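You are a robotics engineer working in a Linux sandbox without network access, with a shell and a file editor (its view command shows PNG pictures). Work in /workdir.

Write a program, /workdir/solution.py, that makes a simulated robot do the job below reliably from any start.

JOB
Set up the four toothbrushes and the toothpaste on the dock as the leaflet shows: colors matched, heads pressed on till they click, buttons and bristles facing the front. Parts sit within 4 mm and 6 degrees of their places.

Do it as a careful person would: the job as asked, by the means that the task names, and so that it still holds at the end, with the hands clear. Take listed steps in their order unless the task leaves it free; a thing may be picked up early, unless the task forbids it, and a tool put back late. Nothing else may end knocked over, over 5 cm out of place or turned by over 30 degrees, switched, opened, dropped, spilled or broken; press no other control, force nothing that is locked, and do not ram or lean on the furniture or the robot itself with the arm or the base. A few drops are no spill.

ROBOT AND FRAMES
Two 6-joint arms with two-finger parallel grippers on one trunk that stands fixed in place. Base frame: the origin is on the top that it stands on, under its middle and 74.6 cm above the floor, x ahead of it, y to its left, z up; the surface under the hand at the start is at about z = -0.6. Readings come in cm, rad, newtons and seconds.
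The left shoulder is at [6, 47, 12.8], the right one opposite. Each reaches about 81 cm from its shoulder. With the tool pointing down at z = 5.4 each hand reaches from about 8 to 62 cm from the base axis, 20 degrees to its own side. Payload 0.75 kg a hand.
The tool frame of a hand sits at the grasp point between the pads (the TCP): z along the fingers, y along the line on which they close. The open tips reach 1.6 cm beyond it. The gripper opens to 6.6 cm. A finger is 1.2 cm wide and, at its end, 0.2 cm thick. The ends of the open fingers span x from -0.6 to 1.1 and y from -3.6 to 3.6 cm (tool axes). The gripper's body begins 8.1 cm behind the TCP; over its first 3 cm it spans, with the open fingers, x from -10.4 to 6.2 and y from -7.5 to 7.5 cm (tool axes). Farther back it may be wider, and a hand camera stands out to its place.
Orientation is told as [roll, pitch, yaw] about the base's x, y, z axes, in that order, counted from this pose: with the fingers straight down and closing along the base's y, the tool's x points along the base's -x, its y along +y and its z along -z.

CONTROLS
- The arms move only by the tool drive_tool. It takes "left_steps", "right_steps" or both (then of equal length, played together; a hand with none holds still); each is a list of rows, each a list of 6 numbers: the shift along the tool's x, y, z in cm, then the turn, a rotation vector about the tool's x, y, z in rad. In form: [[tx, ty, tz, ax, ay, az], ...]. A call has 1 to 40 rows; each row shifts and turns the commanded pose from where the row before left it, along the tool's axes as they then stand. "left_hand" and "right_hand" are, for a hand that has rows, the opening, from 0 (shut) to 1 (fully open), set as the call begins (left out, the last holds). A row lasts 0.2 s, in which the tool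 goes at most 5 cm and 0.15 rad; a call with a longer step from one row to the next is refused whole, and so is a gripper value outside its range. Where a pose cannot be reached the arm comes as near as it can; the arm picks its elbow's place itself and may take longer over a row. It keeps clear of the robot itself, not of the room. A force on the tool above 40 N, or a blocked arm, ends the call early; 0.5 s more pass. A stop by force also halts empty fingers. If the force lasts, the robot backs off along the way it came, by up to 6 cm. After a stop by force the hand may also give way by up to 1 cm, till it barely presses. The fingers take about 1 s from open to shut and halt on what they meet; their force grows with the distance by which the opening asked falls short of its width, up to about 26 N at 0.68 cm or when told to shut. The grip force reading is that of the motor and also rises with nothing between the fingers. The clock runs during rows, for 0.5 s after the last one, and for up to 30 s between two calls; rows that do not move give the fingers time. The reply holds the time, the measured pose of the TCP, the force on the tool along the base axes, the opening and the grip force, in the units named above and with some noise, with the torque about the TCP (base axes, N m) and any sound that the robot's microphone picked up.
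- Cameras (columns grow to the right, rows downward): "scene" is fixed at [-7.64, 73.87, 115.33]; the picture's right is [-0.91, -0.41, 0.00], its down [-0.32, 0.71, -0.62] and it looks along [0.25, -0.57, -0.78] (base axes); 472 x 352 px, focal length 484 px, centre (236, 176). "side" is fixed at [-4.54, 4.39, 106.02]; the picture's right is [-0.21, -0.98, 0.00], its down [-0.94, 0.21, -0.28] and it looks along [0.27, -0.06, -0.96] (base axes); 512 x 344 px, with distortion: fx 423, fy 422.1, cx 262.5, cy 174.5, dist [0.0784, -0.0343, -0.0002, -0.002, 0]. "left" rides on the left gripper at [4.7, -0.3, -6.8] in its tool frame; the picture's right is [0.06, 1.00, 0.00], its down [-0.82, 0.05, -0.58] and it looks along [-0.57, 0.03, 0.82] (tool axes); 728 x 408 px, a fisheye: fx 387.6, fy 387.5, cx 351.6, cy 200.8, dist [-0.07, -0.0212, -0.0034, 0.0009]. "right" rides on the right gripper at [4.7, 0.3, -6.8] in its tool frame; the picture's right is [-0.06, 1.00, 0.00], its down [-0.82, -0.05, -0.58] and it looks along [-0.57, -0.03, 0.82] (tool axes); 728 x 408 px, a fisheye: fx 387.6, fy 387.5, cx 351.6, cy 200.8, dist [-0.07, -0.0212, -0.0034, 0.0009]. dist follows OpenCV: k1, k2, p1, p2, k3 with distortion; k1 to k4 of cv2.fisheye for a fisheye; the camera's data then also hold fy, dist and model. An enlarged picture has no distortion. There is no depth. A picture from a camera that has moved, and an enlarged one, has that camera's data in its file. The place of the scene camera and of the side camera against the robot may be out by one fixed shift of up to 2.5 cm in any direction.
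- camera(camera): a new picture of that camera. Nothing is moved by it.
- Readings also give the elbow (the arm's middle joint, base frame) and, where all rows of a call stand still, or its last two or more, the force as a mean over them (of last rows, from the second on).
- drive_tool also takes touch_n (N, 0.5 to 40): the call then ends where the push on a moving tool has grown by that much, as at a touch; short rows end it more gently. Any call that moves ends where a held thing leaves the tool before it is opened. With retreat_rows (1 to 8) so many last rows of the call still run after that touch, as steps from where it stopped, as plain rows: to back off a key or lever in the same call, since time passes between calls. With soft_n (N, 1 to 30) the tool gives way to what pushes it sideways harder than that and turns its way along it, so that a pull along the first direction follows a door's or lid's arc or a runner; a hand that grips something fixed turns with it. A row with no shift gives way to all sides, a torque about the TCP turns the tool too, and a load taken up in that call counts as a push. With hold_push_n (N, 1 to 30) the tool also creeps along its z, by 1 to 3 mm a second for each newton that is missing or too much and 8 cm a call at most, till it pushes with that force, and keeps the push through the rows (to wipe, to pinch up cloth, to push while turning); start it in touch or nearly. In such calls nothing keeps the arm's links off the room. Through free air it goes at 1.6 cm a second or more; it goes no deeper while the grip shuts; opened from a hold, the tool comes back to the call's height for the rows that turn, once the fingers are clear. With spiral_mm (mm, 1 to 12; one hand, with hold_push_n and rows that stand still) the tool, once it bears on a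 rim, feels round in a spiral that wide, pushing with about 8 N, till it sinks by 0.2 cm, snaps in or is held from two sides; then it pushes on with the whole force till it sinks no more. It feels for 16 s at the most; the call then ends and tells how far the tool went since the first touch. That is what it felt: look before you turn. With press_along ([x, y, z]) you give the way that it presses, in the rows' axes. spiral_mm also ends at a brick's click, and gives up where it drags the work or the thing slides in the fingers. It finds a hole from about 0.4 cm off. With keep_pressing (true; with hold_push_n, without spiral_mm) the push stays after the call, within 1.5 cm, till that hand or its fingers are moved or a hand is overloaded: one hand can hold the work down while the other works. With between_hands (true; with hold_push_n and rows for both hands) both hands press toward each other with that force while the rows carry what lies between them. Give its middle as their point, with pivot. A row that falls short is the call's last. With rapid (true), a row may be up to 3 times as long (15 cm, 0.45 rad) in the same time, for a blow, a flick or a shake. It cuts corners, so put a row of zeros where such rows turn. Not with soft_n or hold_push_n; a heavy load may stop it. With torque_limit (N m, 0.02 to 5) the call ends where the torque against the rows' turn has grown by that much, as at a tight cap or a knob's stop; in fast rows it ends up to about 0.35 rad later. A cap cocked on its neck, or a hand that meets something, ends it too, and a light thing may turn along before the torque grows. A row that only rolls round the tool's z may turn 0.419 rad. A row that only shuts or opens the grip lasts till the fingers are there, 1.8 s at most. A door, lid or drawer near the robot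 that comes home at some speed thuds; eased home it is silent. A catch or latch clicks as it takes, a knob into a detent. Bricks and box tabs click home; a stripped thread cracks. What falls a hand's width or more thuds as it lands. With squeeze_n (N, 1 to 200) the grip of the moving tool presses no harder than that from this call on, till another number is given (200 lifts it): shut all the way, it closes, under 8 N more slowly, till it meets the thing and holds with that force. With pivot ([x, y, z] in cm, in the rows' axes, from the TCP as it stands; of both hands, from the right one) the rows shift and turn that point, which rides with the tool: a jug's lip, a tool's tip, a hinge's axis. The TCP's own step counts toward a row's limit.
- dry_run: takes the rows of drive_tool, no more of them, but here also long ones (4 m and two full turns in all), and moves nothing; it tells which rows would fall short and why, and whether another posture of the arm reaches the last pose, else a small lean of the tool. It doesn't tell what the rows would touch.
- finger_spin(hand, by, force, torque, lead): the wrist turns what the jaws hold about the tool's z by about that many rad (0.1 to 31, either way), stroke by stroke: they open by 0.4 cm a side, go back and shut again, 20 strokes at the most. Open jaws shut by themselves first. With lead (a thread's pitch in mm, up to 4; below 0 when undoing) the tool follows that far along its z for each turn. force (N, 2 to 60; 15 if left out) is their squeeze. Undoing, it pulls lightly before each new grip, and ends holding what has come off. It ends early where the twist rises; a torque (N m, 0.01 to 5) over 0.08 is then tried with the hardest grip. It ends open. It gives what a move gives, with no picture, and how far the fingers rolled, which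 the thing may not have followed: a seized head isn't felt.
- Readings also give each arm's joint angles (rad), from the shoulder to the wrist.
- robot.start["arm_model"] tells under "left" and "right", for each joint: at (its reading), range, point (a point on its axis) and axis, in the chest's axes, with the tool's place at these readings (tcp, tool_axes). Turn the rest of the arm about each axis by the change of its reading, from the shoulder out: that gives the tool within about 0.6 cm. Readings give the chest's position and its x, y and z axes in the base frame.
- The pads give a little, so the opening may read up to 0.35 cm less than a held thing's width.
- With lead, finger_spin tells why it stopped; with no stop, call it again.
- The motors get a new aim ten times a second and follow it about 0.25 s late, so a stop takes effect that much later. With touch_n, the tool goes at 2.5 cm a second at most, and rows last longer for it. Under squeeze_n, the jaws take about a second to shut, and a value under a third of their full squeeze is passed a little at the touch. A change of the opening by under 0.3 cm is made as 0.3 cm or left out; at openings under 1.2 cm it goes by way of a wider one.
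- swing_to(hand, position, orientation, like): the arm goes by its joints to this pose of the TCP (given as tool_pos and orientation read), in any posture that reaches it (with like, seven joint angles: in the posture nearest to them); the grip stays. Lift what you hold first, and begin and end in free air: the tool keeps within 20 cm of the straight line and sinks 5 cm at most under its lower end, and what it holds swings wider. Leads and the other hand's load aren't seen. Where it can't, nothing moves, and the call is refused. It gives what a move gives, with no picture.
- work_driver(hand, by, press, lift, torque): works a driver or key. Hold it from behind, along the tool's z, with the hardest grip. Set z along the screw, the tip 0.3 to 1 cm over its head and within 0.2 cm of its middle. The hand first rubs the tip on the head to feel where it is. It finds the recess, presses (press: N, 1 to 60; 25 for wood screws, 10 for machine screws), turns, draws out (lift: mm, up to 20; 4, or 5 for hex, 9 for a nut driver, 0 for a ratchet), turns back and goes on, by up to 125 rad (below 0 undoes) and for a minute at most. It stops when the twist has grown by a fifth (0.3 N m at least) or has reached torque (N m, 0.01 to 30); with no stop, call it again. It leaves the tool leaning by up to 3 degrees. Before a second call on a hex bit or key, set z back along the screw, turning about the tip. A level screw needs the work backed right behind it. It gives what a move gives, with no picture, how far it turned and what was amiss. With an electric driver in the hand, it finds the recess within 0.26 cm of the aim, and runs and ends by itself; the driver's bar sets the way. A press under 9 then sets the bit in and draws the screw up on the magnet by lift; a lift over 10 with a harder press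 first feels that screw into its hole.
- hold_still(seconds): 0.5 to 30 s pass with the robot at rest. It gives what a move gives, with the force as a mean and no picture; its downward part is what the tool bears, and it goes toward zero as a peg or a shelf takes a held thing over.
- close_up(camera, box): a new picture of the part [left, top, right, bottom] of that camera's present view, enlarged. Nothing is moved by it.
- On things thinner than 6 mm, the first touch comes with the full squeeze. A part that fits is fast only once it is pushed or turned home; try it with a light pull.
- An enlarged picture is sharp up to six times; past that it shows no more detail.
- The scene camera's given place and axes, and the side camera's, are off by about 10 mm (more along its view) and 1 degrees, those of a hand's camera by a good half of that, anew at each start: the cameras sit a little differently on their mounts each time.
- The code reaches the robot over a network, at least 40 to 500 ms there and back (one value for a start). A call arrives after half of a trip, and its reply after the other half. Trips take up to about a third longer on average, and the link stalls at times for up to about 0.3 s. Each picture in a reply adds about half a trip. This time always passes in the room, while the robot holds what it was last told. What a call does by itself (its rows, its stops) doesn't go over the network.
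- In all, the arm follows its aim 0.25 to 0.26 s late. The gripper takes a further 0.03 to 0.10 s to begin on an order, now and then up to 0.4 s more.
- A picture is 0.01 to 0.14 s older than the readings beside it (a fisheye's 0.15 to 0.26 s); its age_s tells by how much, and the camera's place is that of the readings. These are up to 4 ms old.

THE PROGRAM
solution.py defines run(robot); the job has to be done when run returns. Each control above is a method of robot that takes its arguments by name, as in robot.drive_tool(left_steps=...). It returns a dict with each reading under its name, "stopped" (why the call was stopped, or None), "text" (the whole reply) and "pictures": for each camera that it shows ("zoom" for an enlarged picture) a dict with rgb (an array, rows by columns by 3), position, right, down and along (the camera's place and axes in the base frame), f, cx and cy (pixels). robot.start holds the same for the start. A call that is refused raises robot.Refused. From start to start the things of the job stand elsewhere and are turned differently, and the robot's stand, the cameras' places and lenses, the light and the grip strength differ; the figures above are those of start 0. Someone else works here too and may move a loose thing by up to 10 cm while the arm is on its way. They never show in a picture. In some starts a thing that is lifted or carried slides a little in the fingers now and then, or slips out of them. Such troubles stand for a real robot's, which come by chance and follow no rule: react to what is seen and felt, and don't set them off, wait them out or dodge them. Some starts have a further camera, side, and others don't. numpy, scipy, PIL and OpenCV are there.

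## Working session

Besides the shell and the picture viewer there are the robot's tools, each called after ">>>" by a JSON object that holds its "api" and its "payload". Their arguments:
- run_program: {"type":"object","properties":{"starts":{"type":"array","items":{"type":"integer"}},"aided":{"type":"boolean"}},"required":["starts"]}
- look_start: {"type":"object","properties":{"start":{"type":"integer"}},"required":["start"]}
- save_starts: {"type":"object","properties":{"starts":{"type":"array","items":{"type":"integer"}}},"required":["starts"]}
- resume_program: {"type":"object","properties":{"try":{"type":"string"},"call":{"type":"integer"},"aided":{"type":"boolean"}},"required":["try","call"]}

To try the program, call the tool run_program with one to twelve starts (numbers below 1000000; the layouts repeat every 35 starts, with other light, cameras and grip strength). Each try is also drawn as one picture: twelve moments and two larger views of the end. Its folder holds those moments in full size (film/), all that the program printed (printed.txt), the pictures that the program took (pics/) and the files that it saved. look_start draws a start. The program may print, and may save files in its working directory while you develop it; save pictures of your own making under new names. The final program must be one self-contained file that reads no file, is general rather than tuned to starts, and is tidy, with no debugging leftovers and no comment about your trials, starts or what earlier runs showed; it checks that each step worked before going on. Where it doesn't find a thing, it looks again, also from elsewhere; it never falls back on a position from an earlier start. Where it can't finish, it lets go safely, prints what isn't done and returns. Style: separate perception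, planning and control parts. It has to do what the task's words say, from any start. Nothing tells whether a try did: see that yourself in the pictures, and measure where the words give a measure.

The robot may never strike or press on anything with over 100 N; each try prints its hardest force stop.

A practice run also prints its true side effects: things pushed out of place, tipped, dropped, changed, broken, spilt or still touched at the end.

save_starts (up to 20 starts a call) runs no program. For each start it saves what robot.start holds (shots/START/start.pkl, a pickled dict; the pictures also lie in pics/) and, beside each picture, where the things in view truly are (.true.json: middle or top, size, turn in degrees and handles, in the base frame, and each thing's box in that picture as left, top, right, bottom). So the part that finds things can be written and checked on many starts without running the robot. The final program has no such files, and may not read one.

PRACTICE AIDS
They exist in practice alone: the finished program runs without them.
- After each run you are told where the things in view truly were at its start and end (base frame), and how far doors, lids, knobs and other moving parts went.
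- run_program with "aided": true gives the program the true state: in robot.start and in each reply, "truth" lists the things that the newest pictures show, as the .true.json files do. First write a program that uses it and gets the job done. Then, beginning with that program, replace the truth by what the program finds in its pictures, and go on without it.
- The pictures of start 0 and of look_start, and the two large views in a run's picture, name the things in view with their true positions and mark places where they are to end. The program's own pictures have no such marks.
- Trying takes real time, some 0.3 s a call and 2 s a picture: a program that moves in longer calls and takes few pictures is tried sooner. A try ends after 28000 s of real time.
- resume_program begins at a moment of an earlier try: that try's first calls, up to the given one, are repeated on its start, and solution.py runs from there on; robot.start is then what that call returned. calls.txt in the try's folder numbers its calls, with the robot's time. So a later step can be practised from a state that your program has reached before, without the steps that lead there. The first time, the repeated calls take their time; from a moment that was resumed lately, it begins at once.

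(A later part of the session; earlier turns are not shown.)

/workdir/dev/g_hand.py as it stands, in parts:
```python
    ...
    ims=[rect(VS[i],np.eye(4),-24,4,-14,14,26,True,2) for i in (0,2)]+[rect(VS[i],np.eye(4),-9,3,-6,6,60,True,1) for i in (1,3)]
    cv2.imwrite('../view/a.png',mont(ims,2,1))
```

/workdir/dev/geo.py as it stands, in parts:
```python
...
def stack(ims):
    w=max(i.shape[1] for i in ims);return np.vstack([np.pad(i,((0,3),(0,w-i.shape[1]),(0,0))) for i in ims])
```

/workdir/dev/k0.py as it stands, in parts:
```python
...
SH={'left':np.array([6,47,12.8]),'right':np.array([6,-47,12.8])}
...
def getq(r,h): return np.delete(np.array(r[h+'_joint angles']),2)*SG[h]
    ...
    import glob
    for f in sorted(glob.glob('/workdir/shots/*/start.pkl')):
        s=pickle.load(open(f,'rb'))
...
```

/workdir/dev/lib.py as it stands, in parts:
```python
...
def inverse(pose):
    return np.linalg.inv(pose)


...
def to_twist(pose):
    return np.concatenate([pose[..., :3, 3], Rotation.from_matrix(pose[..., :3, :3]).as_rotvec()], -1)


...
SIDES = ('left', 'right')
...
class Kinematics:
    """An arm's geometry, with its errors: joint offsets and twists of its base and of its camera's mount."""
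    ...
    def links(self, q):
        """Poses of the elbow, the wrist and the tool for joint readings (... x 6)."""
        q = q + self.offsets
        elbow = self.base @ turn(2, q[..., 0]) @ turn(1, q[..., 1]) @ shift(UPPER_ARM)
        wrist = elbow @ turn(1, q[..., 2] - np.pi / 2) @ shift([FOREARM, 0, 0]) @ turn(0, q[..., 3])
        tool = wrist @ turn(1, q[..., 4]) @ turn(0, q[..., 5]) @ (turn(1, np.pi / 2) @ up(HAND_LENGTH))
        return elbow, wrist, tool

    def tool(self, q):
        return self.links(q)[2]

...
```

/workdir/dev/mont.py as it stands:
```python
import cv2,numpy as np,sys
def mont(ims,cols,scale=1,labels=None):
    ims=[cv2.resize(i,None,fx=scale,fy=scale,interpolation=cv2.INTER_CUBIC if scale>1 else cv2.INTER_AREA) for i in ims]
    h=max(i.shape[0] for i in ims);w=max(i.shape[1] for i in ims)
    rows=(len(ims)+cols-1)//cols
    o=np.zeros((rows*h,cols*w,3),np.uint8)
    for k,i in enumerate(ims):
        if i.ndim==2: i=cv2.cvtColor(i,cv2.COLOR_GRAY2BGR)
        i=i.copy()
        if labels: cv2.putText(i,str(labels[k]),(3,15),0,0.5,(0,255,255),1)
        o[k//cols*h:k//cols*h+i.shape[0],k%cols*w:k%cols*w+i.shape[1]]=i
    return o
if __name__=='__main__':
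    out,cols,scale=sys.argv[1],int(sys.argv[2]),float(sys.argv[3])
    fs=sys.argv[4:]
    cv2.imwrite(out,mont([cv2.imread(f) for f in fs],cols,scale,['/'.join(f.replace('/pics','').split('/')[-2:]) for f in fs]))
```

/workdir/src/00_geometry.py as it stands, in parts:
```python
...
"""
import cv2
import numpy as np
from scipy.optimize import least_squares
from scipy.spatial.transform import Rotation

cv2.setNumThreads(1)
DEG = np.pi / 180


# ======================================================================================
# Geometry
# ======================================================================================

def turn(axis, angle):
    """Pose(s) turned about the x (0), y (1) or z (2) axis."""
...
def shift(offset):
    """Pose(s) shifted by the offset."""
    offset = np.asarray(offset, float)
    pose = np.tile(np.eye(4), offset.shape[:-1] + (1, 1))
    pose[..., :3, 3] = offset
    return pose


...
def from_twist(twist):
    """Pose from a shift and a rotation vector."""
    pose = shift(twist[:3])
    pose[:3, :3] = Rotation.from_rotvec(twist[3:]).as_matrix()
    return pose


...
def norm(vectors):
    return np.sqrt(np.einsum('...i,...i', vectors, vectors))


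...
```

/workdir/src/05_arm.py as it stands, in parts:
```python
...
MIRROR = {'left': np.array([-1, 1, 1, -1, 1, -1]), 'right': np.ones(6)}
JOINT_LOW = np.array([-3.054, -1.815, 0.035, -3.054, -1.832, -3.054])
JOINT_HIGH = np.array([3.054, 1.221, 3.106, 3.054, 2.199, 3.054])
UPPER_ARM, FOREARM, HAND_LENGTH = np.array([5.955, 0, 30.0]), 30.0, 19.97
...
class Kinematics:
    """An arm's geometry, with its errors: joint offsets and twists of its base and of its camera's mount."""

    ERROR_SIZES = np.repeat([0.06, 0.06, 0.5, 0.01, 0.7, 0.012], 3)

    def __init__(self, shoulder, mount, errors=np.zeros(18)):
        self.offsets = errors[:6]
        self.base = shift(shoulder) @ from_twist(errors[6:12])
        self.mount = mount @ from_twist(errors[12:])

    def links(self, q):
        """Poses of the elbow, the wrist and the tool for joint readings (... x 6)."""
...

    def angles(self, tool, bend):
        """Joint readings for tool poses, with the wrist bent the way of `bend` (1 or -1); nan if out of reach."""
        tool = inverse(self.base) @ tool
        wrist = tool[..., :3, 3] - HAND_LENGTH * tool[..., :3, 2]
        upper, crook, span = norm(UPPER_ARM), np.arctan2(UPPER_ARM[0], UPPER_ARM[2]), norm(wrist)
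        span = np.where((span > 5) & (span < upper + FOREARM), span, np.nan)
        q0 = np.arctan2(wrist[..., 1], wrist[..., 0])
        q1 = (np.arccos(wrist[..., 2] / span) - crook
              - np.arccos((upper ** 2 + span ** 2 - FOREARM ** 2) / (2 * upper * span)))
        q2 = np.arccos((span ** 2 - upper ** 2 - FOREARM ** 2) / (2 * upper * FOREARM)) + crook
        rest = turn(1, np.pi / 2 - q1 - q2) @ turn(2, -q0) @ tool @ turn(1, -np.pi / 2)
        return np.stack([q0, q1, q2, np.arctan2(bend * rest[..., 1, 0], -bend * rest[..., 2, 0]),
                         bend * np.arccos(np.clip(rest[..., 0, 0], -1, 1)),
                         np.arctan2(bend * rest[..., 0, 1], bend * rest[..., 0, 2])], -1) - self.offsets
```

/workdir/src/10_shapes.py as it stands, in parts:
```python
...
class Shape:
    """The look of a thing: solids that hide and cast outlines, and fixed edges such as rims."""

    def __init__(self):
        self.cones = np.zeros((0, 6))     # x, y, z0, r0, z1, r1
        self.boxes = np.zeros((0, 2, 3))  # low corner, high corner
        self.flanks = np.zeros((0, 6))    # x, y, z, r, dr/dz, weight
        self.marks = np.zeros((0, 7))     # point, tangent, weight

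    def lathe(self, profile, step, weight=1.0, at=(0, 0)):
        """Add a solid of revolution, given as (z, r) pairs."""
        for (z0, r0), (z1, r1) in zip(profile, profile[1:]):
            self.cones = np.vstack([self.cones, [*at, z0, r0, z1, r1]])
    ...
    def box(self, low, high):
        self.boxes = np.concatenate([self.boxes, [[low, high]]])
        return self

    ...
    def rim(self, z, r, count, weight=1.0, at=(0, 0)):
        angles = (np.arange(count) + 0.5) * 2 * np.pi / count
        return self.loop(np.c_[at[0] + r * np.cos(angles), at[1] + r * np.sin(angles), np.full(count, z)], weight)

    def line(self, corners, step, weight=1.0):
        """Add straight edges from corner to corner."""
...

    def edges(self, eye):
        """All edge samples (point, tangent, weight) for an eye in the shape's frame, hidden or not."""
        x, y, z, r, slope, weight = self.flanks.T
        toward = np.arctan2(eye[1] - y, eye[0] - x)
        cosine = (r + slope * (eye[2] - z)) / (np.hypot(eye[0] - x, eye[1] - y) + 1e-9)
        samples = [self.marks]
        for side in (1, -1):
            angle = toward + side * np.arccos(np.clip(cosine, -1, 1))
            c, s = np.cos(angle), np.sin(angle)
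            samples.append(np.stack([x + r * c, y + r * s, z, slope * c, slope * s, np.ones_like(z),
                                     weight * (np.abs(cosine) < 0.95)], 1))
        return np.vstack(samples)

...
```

View /workdir/view/a.png

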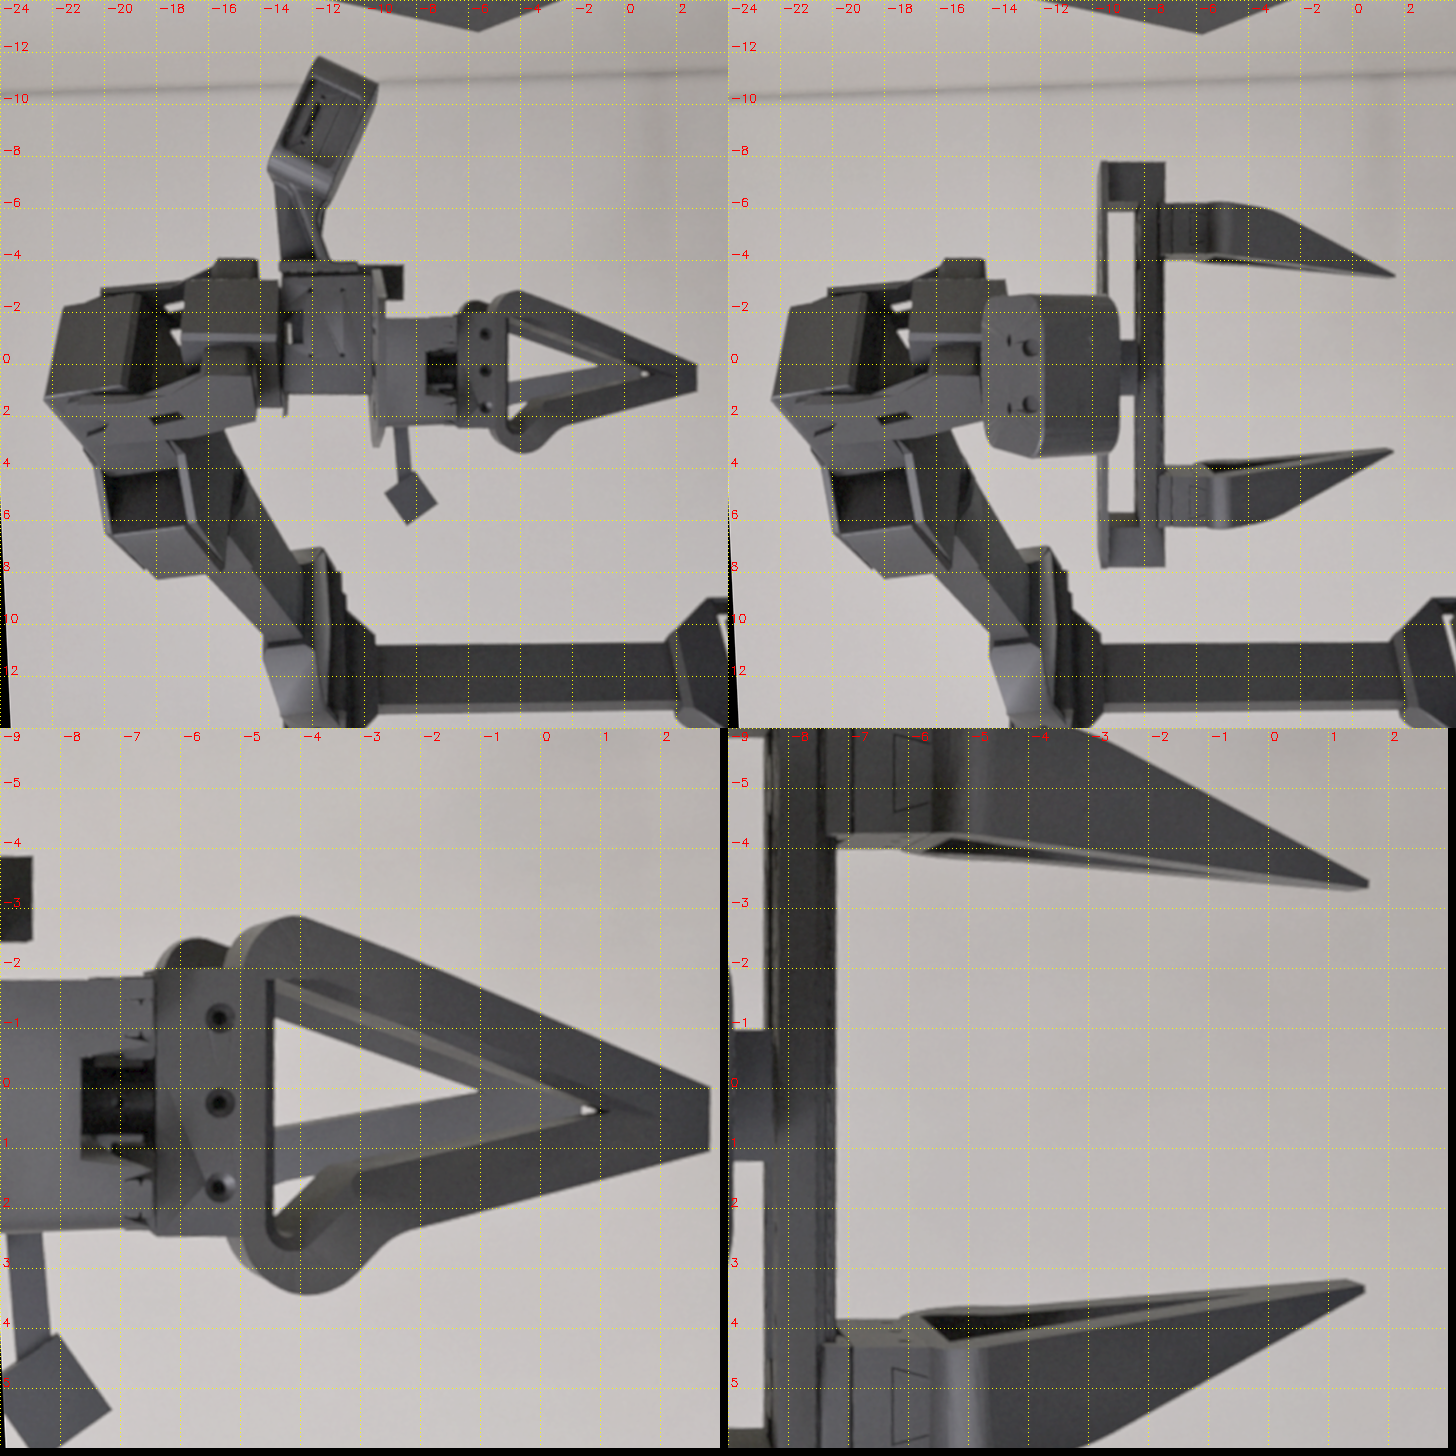

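```bash
cd /workdir/dev
cat > t.py <<'EOF'
from geo import *
M=pickle.load(open('calib.pkl','rb'))
def jac(K,q):
    T=K.tool(q+np.vstack([np.zeros(6),np.eye(6)*1e-5]));d=to_twist(inverse(T[0])@T[1:])/1e-5;R=T[0][:3,:3]
    return np.c_[d[:,:3]@R.T/100,d[:,3:]@R.T]
def grav(K,q):
    e,w,t=K.links(q+np.vstack([np.zeros(6),np.eye(6)*1e-5]))
    E=.9*e[:,2,3]+.85*w[:,2,3]+.35*t[:,2,3]-.9*t[:,2,0]
    return (E[1:]-E[0])/1e-5*.0981
for no in (0,5,10,23):
  for h in SIDES:
    L=[m for m in M if m['no']==no and m['h']==h];K=Kinematics(k0.SH[h],np.eye(4))
    cmd=np.array([m['cmd'] for m in L]);q=np.array([m['q'] for m in L]);dr=np.sign(np.diff(np.vstack([[0,-.7,1.7,0,1.7,0],cmd]),axis=0))
    tau=np.array([jac(K,m['q'])@np.r_[m['f'],m['tq']] for m in L]);g=np.array([grav(K,a) for a in q]);lead=cmd-q
    o=[]
    for j in range(6):
        A=np.c_[lead[:,j],g[:,j]+1e-6];c=np.linalg.lstsq(A,tau[:,j],rcond=1e-3)[0];o.append('%4.0f %5.2f(%.2f/%.2f)'%(*c,(A@c-tau[:,j]).std(),tau[:,j].std()))
    print(no,h[0],'K ',' | '.join(o));o=[]
    for j in range(6):
        A=np.c_[g[:,j],dr[:,j]*abs(g[:,j]),dr[:,j]];c=np.linalg.lstsq(A,lead[:,j]*1e3,rcond=1e-3)[0];o.append('%4.1f %4.1f %4.1f(%.1f)'%(*c,(A@c-lead[:,j]*1e3).std()))
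    print('     L',' | '.join(o))
print(abs(g).mean(0))
EOF
python3 t.py
```

```text
0 l K    35  0.00(1.25/1.26) |   -4 -0.06(0.74/0.75) | -337  0.72(1.46/3.24) |   14 -0.36(0.39/0.40) |  247  3.44(1.63/2.18) |   -0  0.79(0.05/0.06)
     L  0.0  0.0  1.7(1.7) |  2.6  0.9  5.7(3.7) |  2.2 -1.5 13.6(3.0) | 11.4  1.9  2.7(2.9) |  9.5 -6.4  2.9(3.4) | 36.7 -28.7  2.4(2.9)
0 r K    37 -0.00(1.14/1.15) |  -22 -0.06(0.90/0.93) | -361  0.60(1.59/2.80) |  -12  0.20(0.34/0.34) |  352 -5.96(2.04/2.21) |   -4  0.12(0.05/0.05)
     L  0.0  0.0  2.3(1.9) |  2.7  1.0  5.5(1.9) |  2.0 -0.7  8.5(2.5) | 11.0 -1.8  3.5(2.7) | 10.1 -4.3  2.4(1.8) |  2.4 28.1  1.6(2.7)
5 l K   -18 -0.00(0.77/0.77) |  -13 -0.03(0.67/0.68) | -335  0.70(0.97/2.63) |   -4 -0.05(0.38/0.38) |  205  1.07(1.27/1.56) |   -4  0.09(0.06/0.06)
     L  0.0  0.0  3.0(2.0) |  2.8  0.9  5.6(1.7) |  2.2 -0.5  8.9(2.1) | 11.2 -0.3  3.2(2.1) | 10.3 -4.9  2.7(2.2) |  3.4 -33.9  2.8(1.9)
5 r K   -23  0.00(1.36/1.36) |   -3 -0.12(0.81/0.82) | -368  0.77(1.58/3.13) |  -17  0.09(0.40/0.41) |  188 -2.55(2.33/2.51) |   -3  0.18(0.06/0.06)
     L  0.0  0.0  1.3(1.8) |  2.8  1.2  5.3(2.2) |  2.2 -4.3 21.6(3.7) | 10.8  2.3  1.7(2.1) |  4.8  9.4  2.3(3.4) | 25.8  3.2  2.4(2.7)
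10 l K   117  0.01(0.79/0.86) |    9 -0.10(0.84/0.88) | -359  0.75(1.03/3.16) |  -17  0.59(0.34/0.35) |  181  0.29(1.83/2.03) |   -7  0.35(0.06/0.06)
     L  0.0  0.0  1.9(1.5) |  2.8  1.2  5.1(1.9) |  2.3  0.4  6.9(2.1) |  8.0  5.3  0.9(2.5) | 14.5  1.2  2.0(2.4) | 29.5 -18.3  2.9(3.4)
10 r K   -87 -0.00(1.09/1.11) |  -30 -0.02(0.83/0.90) | -385  0.90(1.38/2.92) |  -12  0.15(0.33/0.33) |  120 -1.66(2.12/2.20) |   -6  0.24(0.06/0.07)
     L  0.0  0.0  2.6(1.7) |  2.8  1.8  1.9(1.6) |  2.4  4.0 -8.8(2.6) |  9.2  2.5  2.2(3.9) |  6.7 -0.7  4.1(2.8) | -12.4 19.9  1.7(4.5)
23 l K    24  0.00(0.96/0.96) |    9 -0.12(1.00/1.06) | -377  0.79(1.45/3.34) |    2  0.28(0.34/0.35) |  219  0.28(2.07/2.37) |   -3  0.37(0.05/0.05)
     L  0.0  0.0  1.7(1.9) |  2.7  1.4  4.2(3.0) |  2.5  3.0 -3.1(2.4) |  3.7 10.1  0.7(3.9) | 11.5 -0.8  3.2(2.9) | -0.7 44.5  2.4(3.4)
23 r K  -173 -0.01(1.37/1.40) |   -2 -0.14(0.91/0.93) | -382  0.81(1.80/3.48) |  -41  0.36(0.44/0.46) |  176 -2.47(2.54/2.61) |   -6  0.12(0.04/0.05)
     L  0.0  0.0  0.9(1.5) |  2.6  0.7  7.5(2.0) |  2.4  6.3 -16.1(3.1) |  8.7 -1.0  2.0(3.3) |  6.3  3.5  1.7(2.7) | 22.2 -1.6  4.3(4.0)
[0.    5.641 3.68  0.263 0.164 0.031]
```

```bash
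cd /workdir/dev
cat > t.py <<'EOF'
from geo import *
import glob,json
import matplotlib;matplotlib.use('Agg');import matplotlib.pyplot as plt
fig,ax=plt.subplots(1,2,figsize=(15,7));ims=[];q5=[]
for f in sorted(glob.glob('/workdir/shots/*/start.pkl')):
    s=pickle.load(open(f,'rb'));q5+=[k0.getq(s,h) for h in SIDES]
    for cam in ('scene','left','right'):
        im=cv2.GaussianBlur(s['pictures'][cam]['rgb'],(0,0),1).astype(float)+8
        L=np.log(im);c=np.stack([L[...,0]-L[...,1],L[...,2]-L[...,1]],-1)
        flat=(cv2.morphologyEx(L,cv2.MORPH_GRADIENT,np.ones((3,3))).max(2)<.15)&(im.max(2)>60)
        if cam=='scene': ims.append(s['pictures'][cam]['rgb'][60:330,40:380,::-1]);continue
        t=flat&(c[...,1]-c[...,0]>.15);tc=np.median(c[t],0)
        cell=np.round(c[flat]/.04).astype(int);u,i,n=np.unique(cell,axis=0,return_index=True,return_counts=True);i=i[n>25]
        ax[0].scatter(*c[flat][i].T,c=np.clip((im[flat][i]-8)/255,0,1),s=14);ax[1].scatter(*tc,c=[np.clip((np.median(im[t],0)-8)/255,0,1)],s=80)
for a in ax: a.set_xlim(-1.8,1.2);a.set_ylim(-1.4,1.2);a.grid();a.set_facecolor('k')
plt.tight_layout();plt.savefig('../view/b.png',dpi=85);print(np.min(q5,0),np.max(q5,0))
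cv2.imwrite('../view/a.png',stack([cv2.imread('../view/b.png'),mont(ims[:40],10,.375)]))
EOF
python3 t.py
```

```text
Traceback (most recent call last):
  File "/workdir/dev/t.py", line 3, in <module>
    import matplotlib;matplotlib.use('Agg');import matplotlib.pyplot as plt
    ^^^^^^^^^^^^^^^^^
ModuleNotFoundError: No module named 'matplotlib'
```

View /workdir/view/a.png

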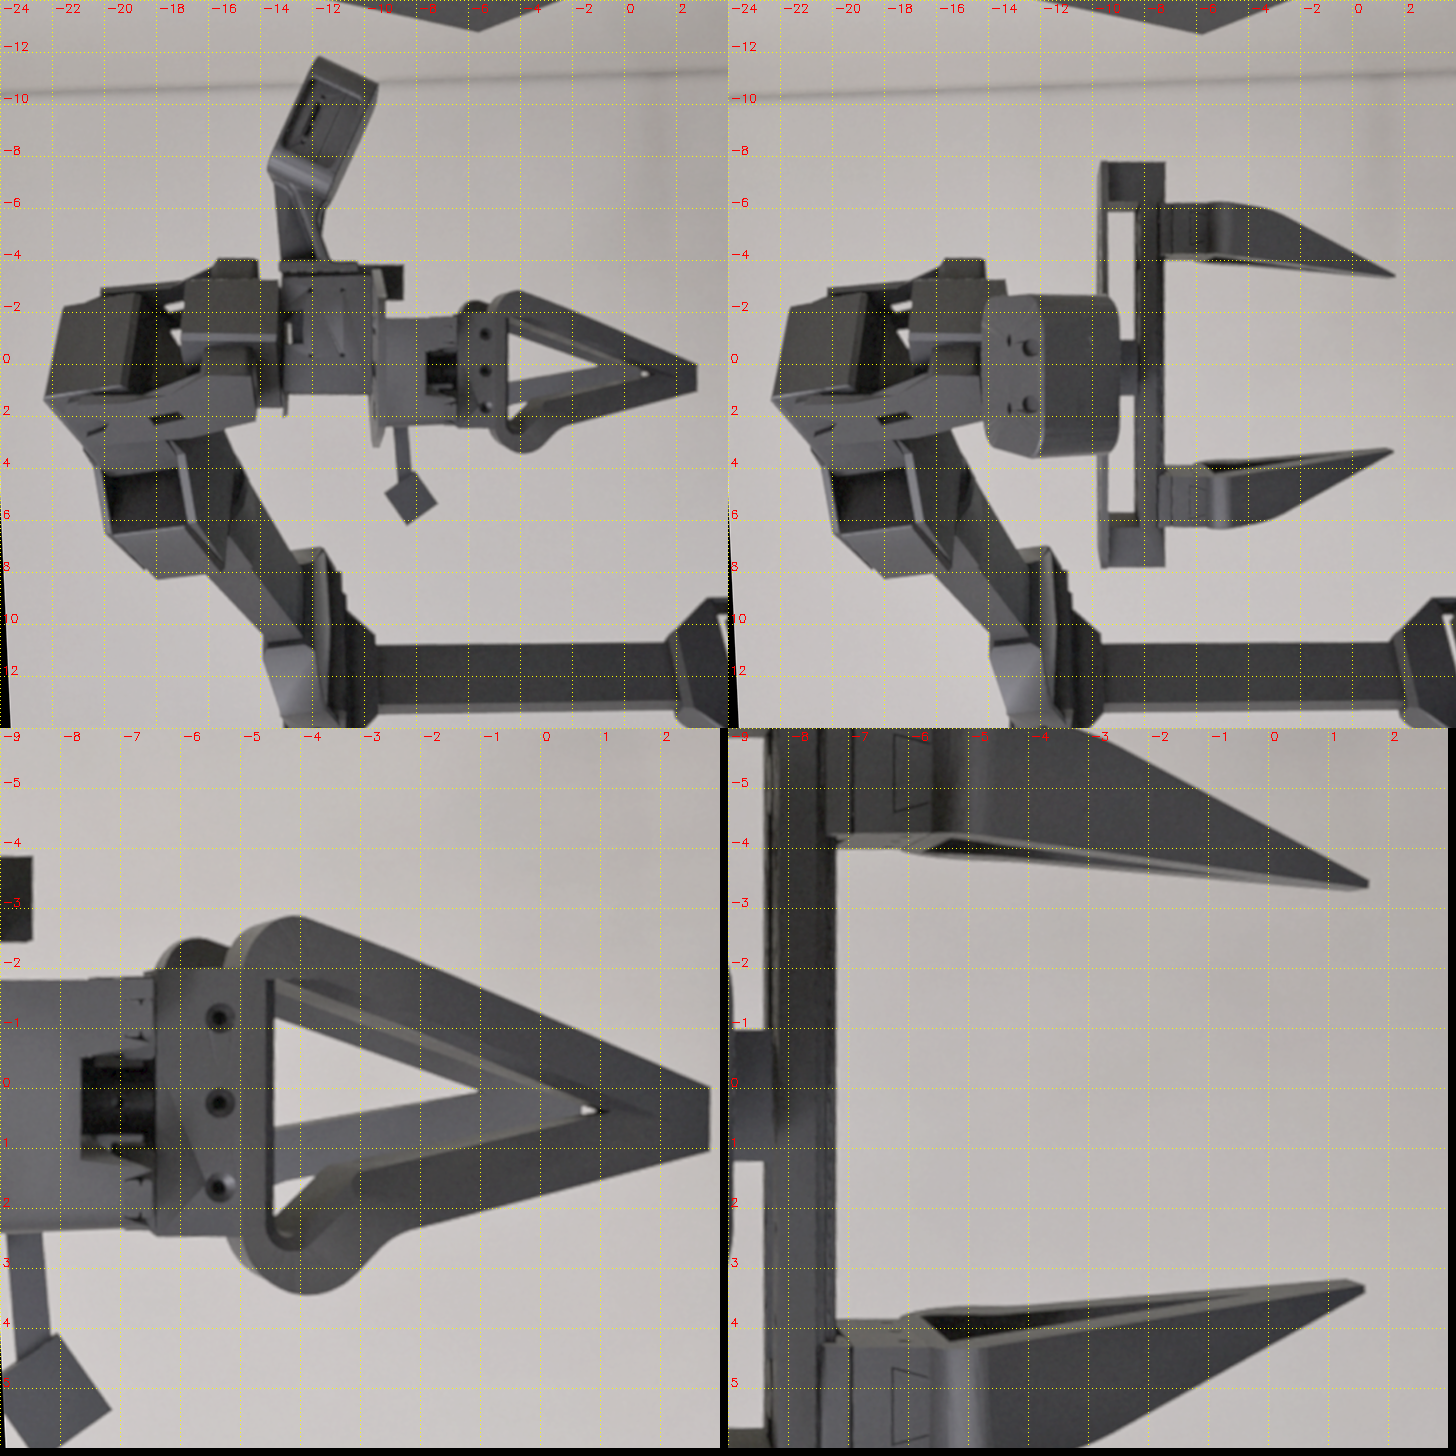

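```bash
cd /workdir/dev && rm ../view/a.png; cat >> geo.py <<'EOF'
class Plot:
    def __init__(s,x0,x1,y0,y1,w=600,h=500,gx=.5,gy=.5):
        s.a=(x0,x1,y0,y1,w,h);s.im=np.zeros((h,w,3),np.uint8)
        for x in np.arange(np.ceil(x0/gx)*gx,x1,gx): u=s.p(x,0)[0];s.im[::3,min(u,w-1)]=90;cv2.putText(s.im,'%g'%round(x,4),(u,h-4),0,.4,(255,255,255))
        for y in np.arange(np.ceil(y0/gy)*gy,y1,gy): u=s.p(0,y)[1];s.im[min(u,h-1),::3]=90;cv2.putText(s.im,'%g'%round(y,4),(0,u),0,.4,(255,255,255))
    def p(s,x,y): x0,x1,y0,y1,w,h=s.a;return int((x-x0)/(x1-x0)*w),int((y1-y)/(y1-y0)*h)
    def dots(s,xy,rgb,r=2):
        for (x,y),c in zip(xy,np.broadcast_to(rgb,(len(xy),3))): cv2.circle(s.im,s.p(x,y),r,[int(a) for a in c[::-1]],-1)
EOF
cat > t.py <<'EOF'
from geo import *
import glob,json
ims=[];q5=[];A=Plot(-1.8,1.2,-1.4,1.2,640,560,.2,.2);B=Plot(-1.8,1.2,-1.4,1.2,640,560,.2,.2)
for f in sorted(glob.glob('/workdir/shots/*/start.pkl')):
    s=pickle.load(open(f,'rb'));q5+=[k0.getq(s,h) for h in SIDES]
    for cam in ('scene','left','right'):
        im=cv2.GaussianBlur(s['pictures'][cam]['rgb'],(0,0),1).astype(float)+8
        L=np.log(im);c=np.stack([L[...,0]-L[...,1],L[...,2]-L[...,1]],-1)
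        flat=(cv2.morphologyEx(L,cv2.MORPH_GRADIENT,np.ones((3,3))).max(2)<.15)&(im.max(2)>60)
        if cam=='scene': ims.append(s['pictures'][cam]['rgb'][60:330,40:380,::-1]);continue
        t=flat&(c[...,1]-c[...,0]>.15);tc=np.median(c[t],0)
        cell=np.round(c[flat]/.04).astype(int);u,i,n=np.unique(cell,axis=0,return_index=True,return_counts=True);i=i[n>25]
        A.dots(c[flat][i],im[flat][i]-8);B.dots([tc],np.median(im[t],0)-8,5)
print(np.min(q5,0),np.max(q5,0))
cv2.imwrite('../view/a.png',stack([np.hstack([A.im,B.im]),mont(ims[:40],10,.375)]))
EOF
python3 t.py
```

```text
[-1.129 -0.93   0.265 -0.009  1.058 -1.126] [1.049 0.866 2.634 0.007 2.028 1.044]
```

View /workdir/view/a.png

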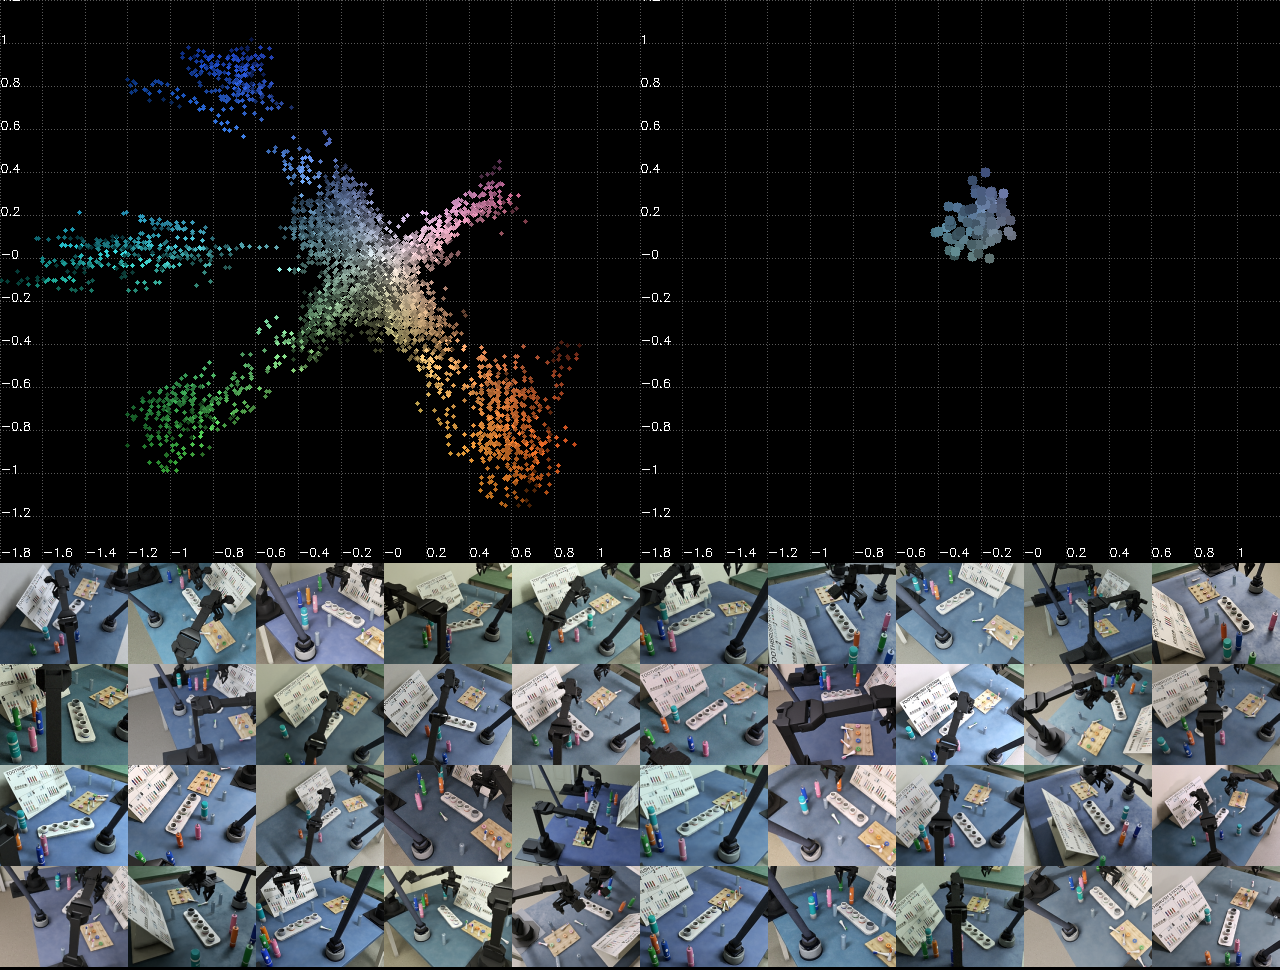

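```bash
cd /workdir && python3 - <<'EOF'
s=open('src/00_geometry.py').read()
s=s.replace("from scipy.spatial.transform import Rotation\n","from scipy.sparse.csgraph import dijkstra\nfrom scipy.spatial.transform import Rotation\n").replace("import least_squares","import least_squares, linear_sum_assignment")
s=s.replace("DEG = np.pi / 180\n",'''DEG = np.pi / 180
RANDOM = np.random.default_rng(1)


class Setback(Exception):
    """A step did not work out; the caller looks again and tries anew."""
''')
s+='''

def upright(x, y, yaw, z=0.0):
    return shift([x, y, z]) @ turn(2, yaw)


def between(first, last, shares):
    """Poses on the straight way from one pose to another."""
    twist = to_twist(inverse(first) @ last)
    return np.array([first @ from_twist(share * twist) for share in shares])


def grid(low, high, step):
    """Points (x, y) that cover a rectangle."""
    return np.mgrid[low[0]:high[0]:step, low[1]:high[1]:step].reshape(2, -1).T.astype(float)
'''
open('src/00_geometry.py','w').write(s)

s=open('src/05_arm.py').read()
s=s.replace('''    def angles(self, tool, bend):
        """Joint readings for tool poses, with the wrist bent the way of `bend` (1 or -1); nan if out of reach."""''','''    def camera(self, q):
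        return self.tool(q) @ self.mount

    def angles(self, tool):
        """Joint readings for tool poses, with the wrist bent forward; nan if out of reach."""''').replace("-bend * ","-").replace("bend * ","")
s=s.replace('''JOINT_LOW = np.array([-3.054, -1.815, 0.035, -3.054, -1.832, -3.054])
JOINT_HIGH = np.array([3.054, 1.221, 3.106, 3.054, 2.199, 3.054])''','''# The ranges leave out the stretched elbow and the straight wrist, where the tool cannot be steered.
JOINT_LOW = np.array([-2.9, -1.7, 0.45, -2.95, 0.22, -2.95])
JOINT_HIGH = np.array([2.9, 1.17, 2.95, 2.95, 2.15, 2.95])''')
s=s.replace("ERROR_SIZES = np.repeat([0.06, 0.06, 0.5, 0.01, 0.7, 0.012], 3)","ERROR_SIZES = np.repeat([0.015, 0.05, 0.6, 0.01, 0.6, 0.008], 3)")
s+='''

def hand_balls(opening):
    """Balls (x, y, z, r) that cover the hand, in the tool's frame."""
    finger = np.array([[0, 0.12, 1.42, 0.2], [0.6, 0.12, 1.42, 0.2], [-0.15, 0.3, 0.9, 0.35], [0.65, 0.3, 0.9, 0.35],
                       [-0.35, 0.5, 0.1, 0.5], [0.7, 0.5, 0.1, 0.5], [-0.6, 0.85, -1, 0.75], [0.8, 0.85, -1, 0.75],
                       [-1, 1.3, -2.5, 1.05], [1, 1.3, -2.5, 1.05], [-1.6, 1.65, -4.5, 1.3], [1.9, 1.65, -4.5, 1.3],
                       [-0.9, 1.7, -6.7, 1.4], [1.1, 1.7, -6.7, 1.4]]) + [0, opening / 2, 0, 0]
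    half = np.vstack([finger, [[-0.6, 6.3, -8.9, 1.7], [0.9, 6.3, -8.9, 1.7], [0.1, 3.4, -9, 2.2],
                               [-9.7, 1, -11.1, 1.9]]])
    middle = [[5.1, 0, -8.2, 1.2], [3.2, 0, -8.5, 0.8], [-6.7, 0, -12.3, 2.5], [-0.4, 0, -11.3, 3.6],
              [0, 0, -15.5, 3.7], [0, 0, -20, 4]]
    return np.vstack([half, half * [1, -1, 1, 1], middle])


def finger_hulls(opening):
    """Corners of the convex pieces of both fingers, in the tool's frame."""
    slices = [(1.65, -0.25, 0.85, 0, 0.25), (-3.2, -2.3, 2.2, 0.4, 2.5), (-4.6, -2.9, 3.2, 0.5, 2.7),
              (-7.5, -2, 2.3, 0.3, 2.7)]
    return [np.array([[x, side * (y + opening / 2), z] for z, *span in pair for x in span[:2] for y in span[2:]])
            for pair in zip(slices, slices[1:]) for side in (1, -1)]
'''
open('src/05_arm.py','w').write(s)

s=open('src/10_shapes.py').read()
s=s.replace('''    """The look of a thing: solids that hide and cast outlines, and fixed edges such as rims."""

    def __init__(self):
''','''    """A thing's build: solids that block, hide and cast outlines, fixed edges such as rims, and probes,
    each two points on the thing and two beside it, by which it is told from its surroundings."""

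    def __init__(self, name, slender=False):
        self.name, self.slender = name, slender
        self.probes = np.zeros((0, 4, 3))
''')
s=s.replace('''    def edges(self, eye):''','''    def probe(self, middles, inner, outer, way=(1, 0, 0)):
        """Add probes across the thing; on a slender thing they turn to face the camera."""
        reach = np.outer([inner, -inner, outer, -outer], way)
        self.probes = np.concatenate([self.probes, np.array(middles, float)[:, None] + reach])
        return self

    @cached_property
    def bounds(self):
        x, y, z0, r0, z1, r1 = self.cones.T
        r = np.maximum(r0, r1)
        corners = np.vstack([np.c_[x - r, y - r, z0], np.c_[x + r, y + r, z1], self.boxes.reshape(-1, 3)])
        return np.array([corners.min(0), corners.max(0)])

    @property
    def height(self):
        return self.bounds[1, 2]

    @property
    def corners(self):
        return np.stack(np.meshgrid(*self.bounds.T), -1).reshape(-1, 3)

    def radius(self, z):
        return np.interp(z, self.cones[:, [2, 4]].ravel(), self.cones[:, [3, 5]].ravel())

    def distance(self, points, far):
        """Distance of points from the solids, up to `far`."""
        near = ((points > self.bounds[0] - far) & (points < self.bounds[1] + far)).all(-1)
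        p = points[near][:, None]
        x, y, z0, r0, z1, r1 = self.cones.T
        z = np.clip(p[..., 2], z0, z1)
        outward = np.hypot(p[..., 0] - x, p[..., 1] - y) - r0 - (r1 - r0) * (z - z0) / (z1 - z0)
        result = np.full(points.shape[:-1], float(far))
        result[near] = np.hstack([np.hypot(np.maximum(outward, 0), p[..., 2] - z),
                                  norm(p - np.clip(p, self.boxes[:, 0], self.boxes[:, 1]))]).min(1, initial=far)
        return result

    def edges(self, eye):''')
open('src/10_shapes.py','w').write(s)
s=open('src/00_geometry.py').read().replace('import cv2\n','from functools import cached_property\n\nimport cv2\n');open('src/00_geometry.py','w').write(s)
EOF
cat > src/15_models.py <<'EOF'
COLOURS = ('blue', 'pink', 'green', 'orange')
SOCKET_X = {'blue': -12.5, 'pink': -6.5, 'green': -0.5, 'orange': 5.5, 'teal': 12.2}
SOCKET_FLOOR, SOCKET_TOP = 1.5, 4.2
HANDLE_SHOULDER, RING_HEIGHT, TRAY_TOP = 12.17, 0.7, 0.8
LEAFLET_LEAN = turn(0, -32 * DEG)


def on_axis(heights):
    return np.outer(heights, [0, 0, 1.0])


def build_dock():
    shape = Shape('dock')
    for colour, x in SOCKET_X.items():
        outer, inner = (2.285, 1.86) if colour == 'teal' else (1.937, 1.497)
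        shape.lathe([(SOCKET_FLOOR, outer), (SOCKET_TOP, outer)], 0.9, 0.5, (x, 0))
        shape.rim(SOCKET_TOP, outer, 20, 0.7, (x, 0)).rim(SOCKET_TOP, inner, 20, 1, (x, 0))
        if colour != 'teal':
            shape.rim(1.62, outer + 0.01, 16, 1, (x, 0)).rim(2.34, outer + 0.01, 16, 1, (x, 0))
    border = [(13.763 * sx + 2.225 * np.cos(angle), 2.256 * sy + 2.225 * np.sin(angle))
              for quarter, (sx, sy) in enumerate([(1, 1), (-1, 1), (-1, -1), (1, -1)])
              for angle in (quarter + np.linspace(0, 1, 5)) * np.pi / 2]
    for z, weight in ((1.376, 1), (0.287, 0.6)):
        shape.line([(x, y, z) for x, y in border + border[:1]], 1.1, weight)
    for x, y in ((15.9, 2), (13.5, 4.4), (15.1, 3.6)):
        shape.box([-x, -y, 0], [x, y, 1.3])
    shape.probe([(x, 0, 1.5) for x in (-13, -9.5, -3.5, 2.5, 8.7, 13)], 3.2, 6.5, (0, 1, 0))
    return shape.probe([(0, y, 1.5) for y in (-2, 2)], 14.7, 18)


def build_tray():
    shape = Shape('tray').box([-11, -8, 0], [11, 8, TRAY_TOP])
    shape.line([(x, y, TRAY_TOP) for x, y in ((11, 8), (-11, 8), (-11, -8), (11, -8), (11, 8))], 1)
    for x in (-8.25, -2.75, 2.75, 8.25):
        shape.lathe([(TRAY_TOP, 0.95), (1.5, 0.95)], 9, at=(x, 5.5)).rim(1.5, 0.95, 12, 1, (x, 5.5))
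        shape.lathe([(TRAY_TOP, 0.9), (1.9, 0.4)], 9, at=(x, 0))
        shape.lathe([(TRAY_TOP, 0.22), (1.7, 0.22)], 9, at=(x, -5.5))
    shape.probe([(x, 0, TRAY_TOP) for x in (-9.5, 0, 9.5)], 7, 9.5, (0, 1, 0))
    return shape.probe([(0, y, TRAY_TOP) for y in (-6.5, -3, 3, 6.5)], 10, 12.5)


def build_leaflet():
    shape = Shape('leaflet').box([-21.1, 0, 0], [21.1, 14, 31])
    shape.line([(-21.1, 0, 28), (-21.1, 0, 0.7), (21.1, 0, 0.7), (21.1, 0, 28)], 1)
    ends = [[(x, 0, z), (x, 0, z + 1.5), (1.2 * x, 0, z), (1.3 * x, 0, z)] for x in (-19.8, 19.8) for z in (2, 5)]
    foot = [[(x, 0, 2.1), (x + 1, 0, 2.4), (x, -1, -0.6), (x + 1, -1.6, -1)] for x in (-19, -10, -2, 8, 18)]
    shape.probes = np.array(ends + foot)
    return shape


def build_handle():
    shape = Shape('handle', slender=True)
    shape.lathe([(0, 1.44), (3, 1.47), (8.5, 1.45), (10.3, 1.39), (HANDLE_SHOULDER, 1.3)], 0.45)
    shape.lathe([(HANDLE_SHOULDER, 0.552), (12.78, 0.552)], 0.2).lathe([(12.78, 0.233), (14.8, 0.233), (15, 0.12)], 0.2)
    shape.rim(0.05, 1.44, 20, 0.5).rim(2.87, 1.48, 20).rim(3.2, 1.48, 20)
    shape.rim(HANDLE_SHOULDER, 1.3, 24).rim(12.78, 0.552, 12)
    return shape.probe(on_axis([0.8, 4, 7, 9.5, 11.6]), 0.6, 2.1)


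def build_ring():
    shape = Shape('ring').lathe([(0, 1.295), (RING_HEIGHT, 1.295)], 0.3)
    shape.rim(RING_HEIGHT, 1.295, 32).rim(0, 1.295, 32).rim(RING_HEIGHT, 0.625, 20)
    for angle in np.arange(3) * np.pi / 3:
        shape.probe(on_axis([RING_HEIGHT]), 0.95, 2, (np.cos(angle), np.sin(angle), 0))
    return shape


def build_head():
    shape = Shape('head', slender=True)
    shape.lathe([(0, 1), (0.53, 1), (2.25, 0.595), (4.07, 0.37), (5.5, 0.333)], 0.18)
    shape.rim(0, 0.98, 20, 0.5).rim(0.1, 1.01, 20).rim(0.42, 1.01, 20).box([-0.5, -0.5, 5.5], [0.5, 0.4, 7.6])
    return shape.probe(on_axis([0.9]), 0.45, 1.5).probe(on_axis([2]), 0.2, 1.2).probe(on_axis([3.4, 4.8]), 0, 0.85)


def build_cover():
    shape = Shape('cover', slender=True).lathe([(0, 1.28), (7.9, 1.27), (8.4, 0.49)], 0.3)
    shape.rim(0, 1.28, 20).rim(8.4, 0.49, 10).rim(7.9, 1.27, 16, 0.5)
    return shape.probe(on_axis([0.5, 2.3, 4, 5.7, 7.5]), 1.25, 2.1)


def build_paste():
    shape = Shape('toothpaste', slender=True)
    shape.lathe([(0, 1.8), (3.57, 1.81), (10.59, 1.815), (13.78, 1.745), (14.2, 1.39)], 0.5)
    shape.rim(0.15, 1.8, 24, 0.5).rim(3.57, 1.82, 24).rim(10.59, 1.82, 24).rim(11.49, 1.8, 24).rim(14.2, 1.39, 24)
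    return shape.probe(on_axis([4.5, 7, 9.7, 13]), 1, 2.5)


DOCK, TRAY, LEAFLET = build_dock(), build_tray(), build_leaflet()
HANDLE, RING, HEAD, COVER, PASTE = build_handle(), build_ring(), build_head(), build_cover(), build_paste()
EOF
python3 - <<'EOF'
import glob,pickle,numpy as np
o=[]
for f in sorted(glob.glob('/workdir/shots/*/start.pkl')):
    s=pickle.load(open(f,'rb'));o.append(np.r_[s['pictures']['side']['position'],s['pictures']['scene']['position'],s['left_tool_pos'],s['right_tool_pos']])
np.set_printoptions(precision=0,suppress=True,linewidth=200);print(np.percentile(o,[0,10,50,90,100],axis=0))
EOF
python3 dev/mont.py view/a.png 3 1.0 shots/{1,7,13,17,22,28}/pics/000_scene.png shots/{1,13,22}/pics/000_side.png
```

```text
[[ -20. -104.   71.  -64. -132.   60.   23.   -1.   13.   23.  -47.   13.]
 [ -14.  -24.   99.  -44.  -76.   62.   29.    0.   20.   28.  -47.   20.]
 [  -5.   -5.  106.  -18.   46.   86.   34.    9.   21.   34.  -30.   23.]
 [  13.   13.  139.   60.   69.  116.   40.   47.   25.   40.  -14.   31.]
 [  56.   86.  150.   71.   93.  143.   41.   47.   30.   42.   -5.   33.]]
```

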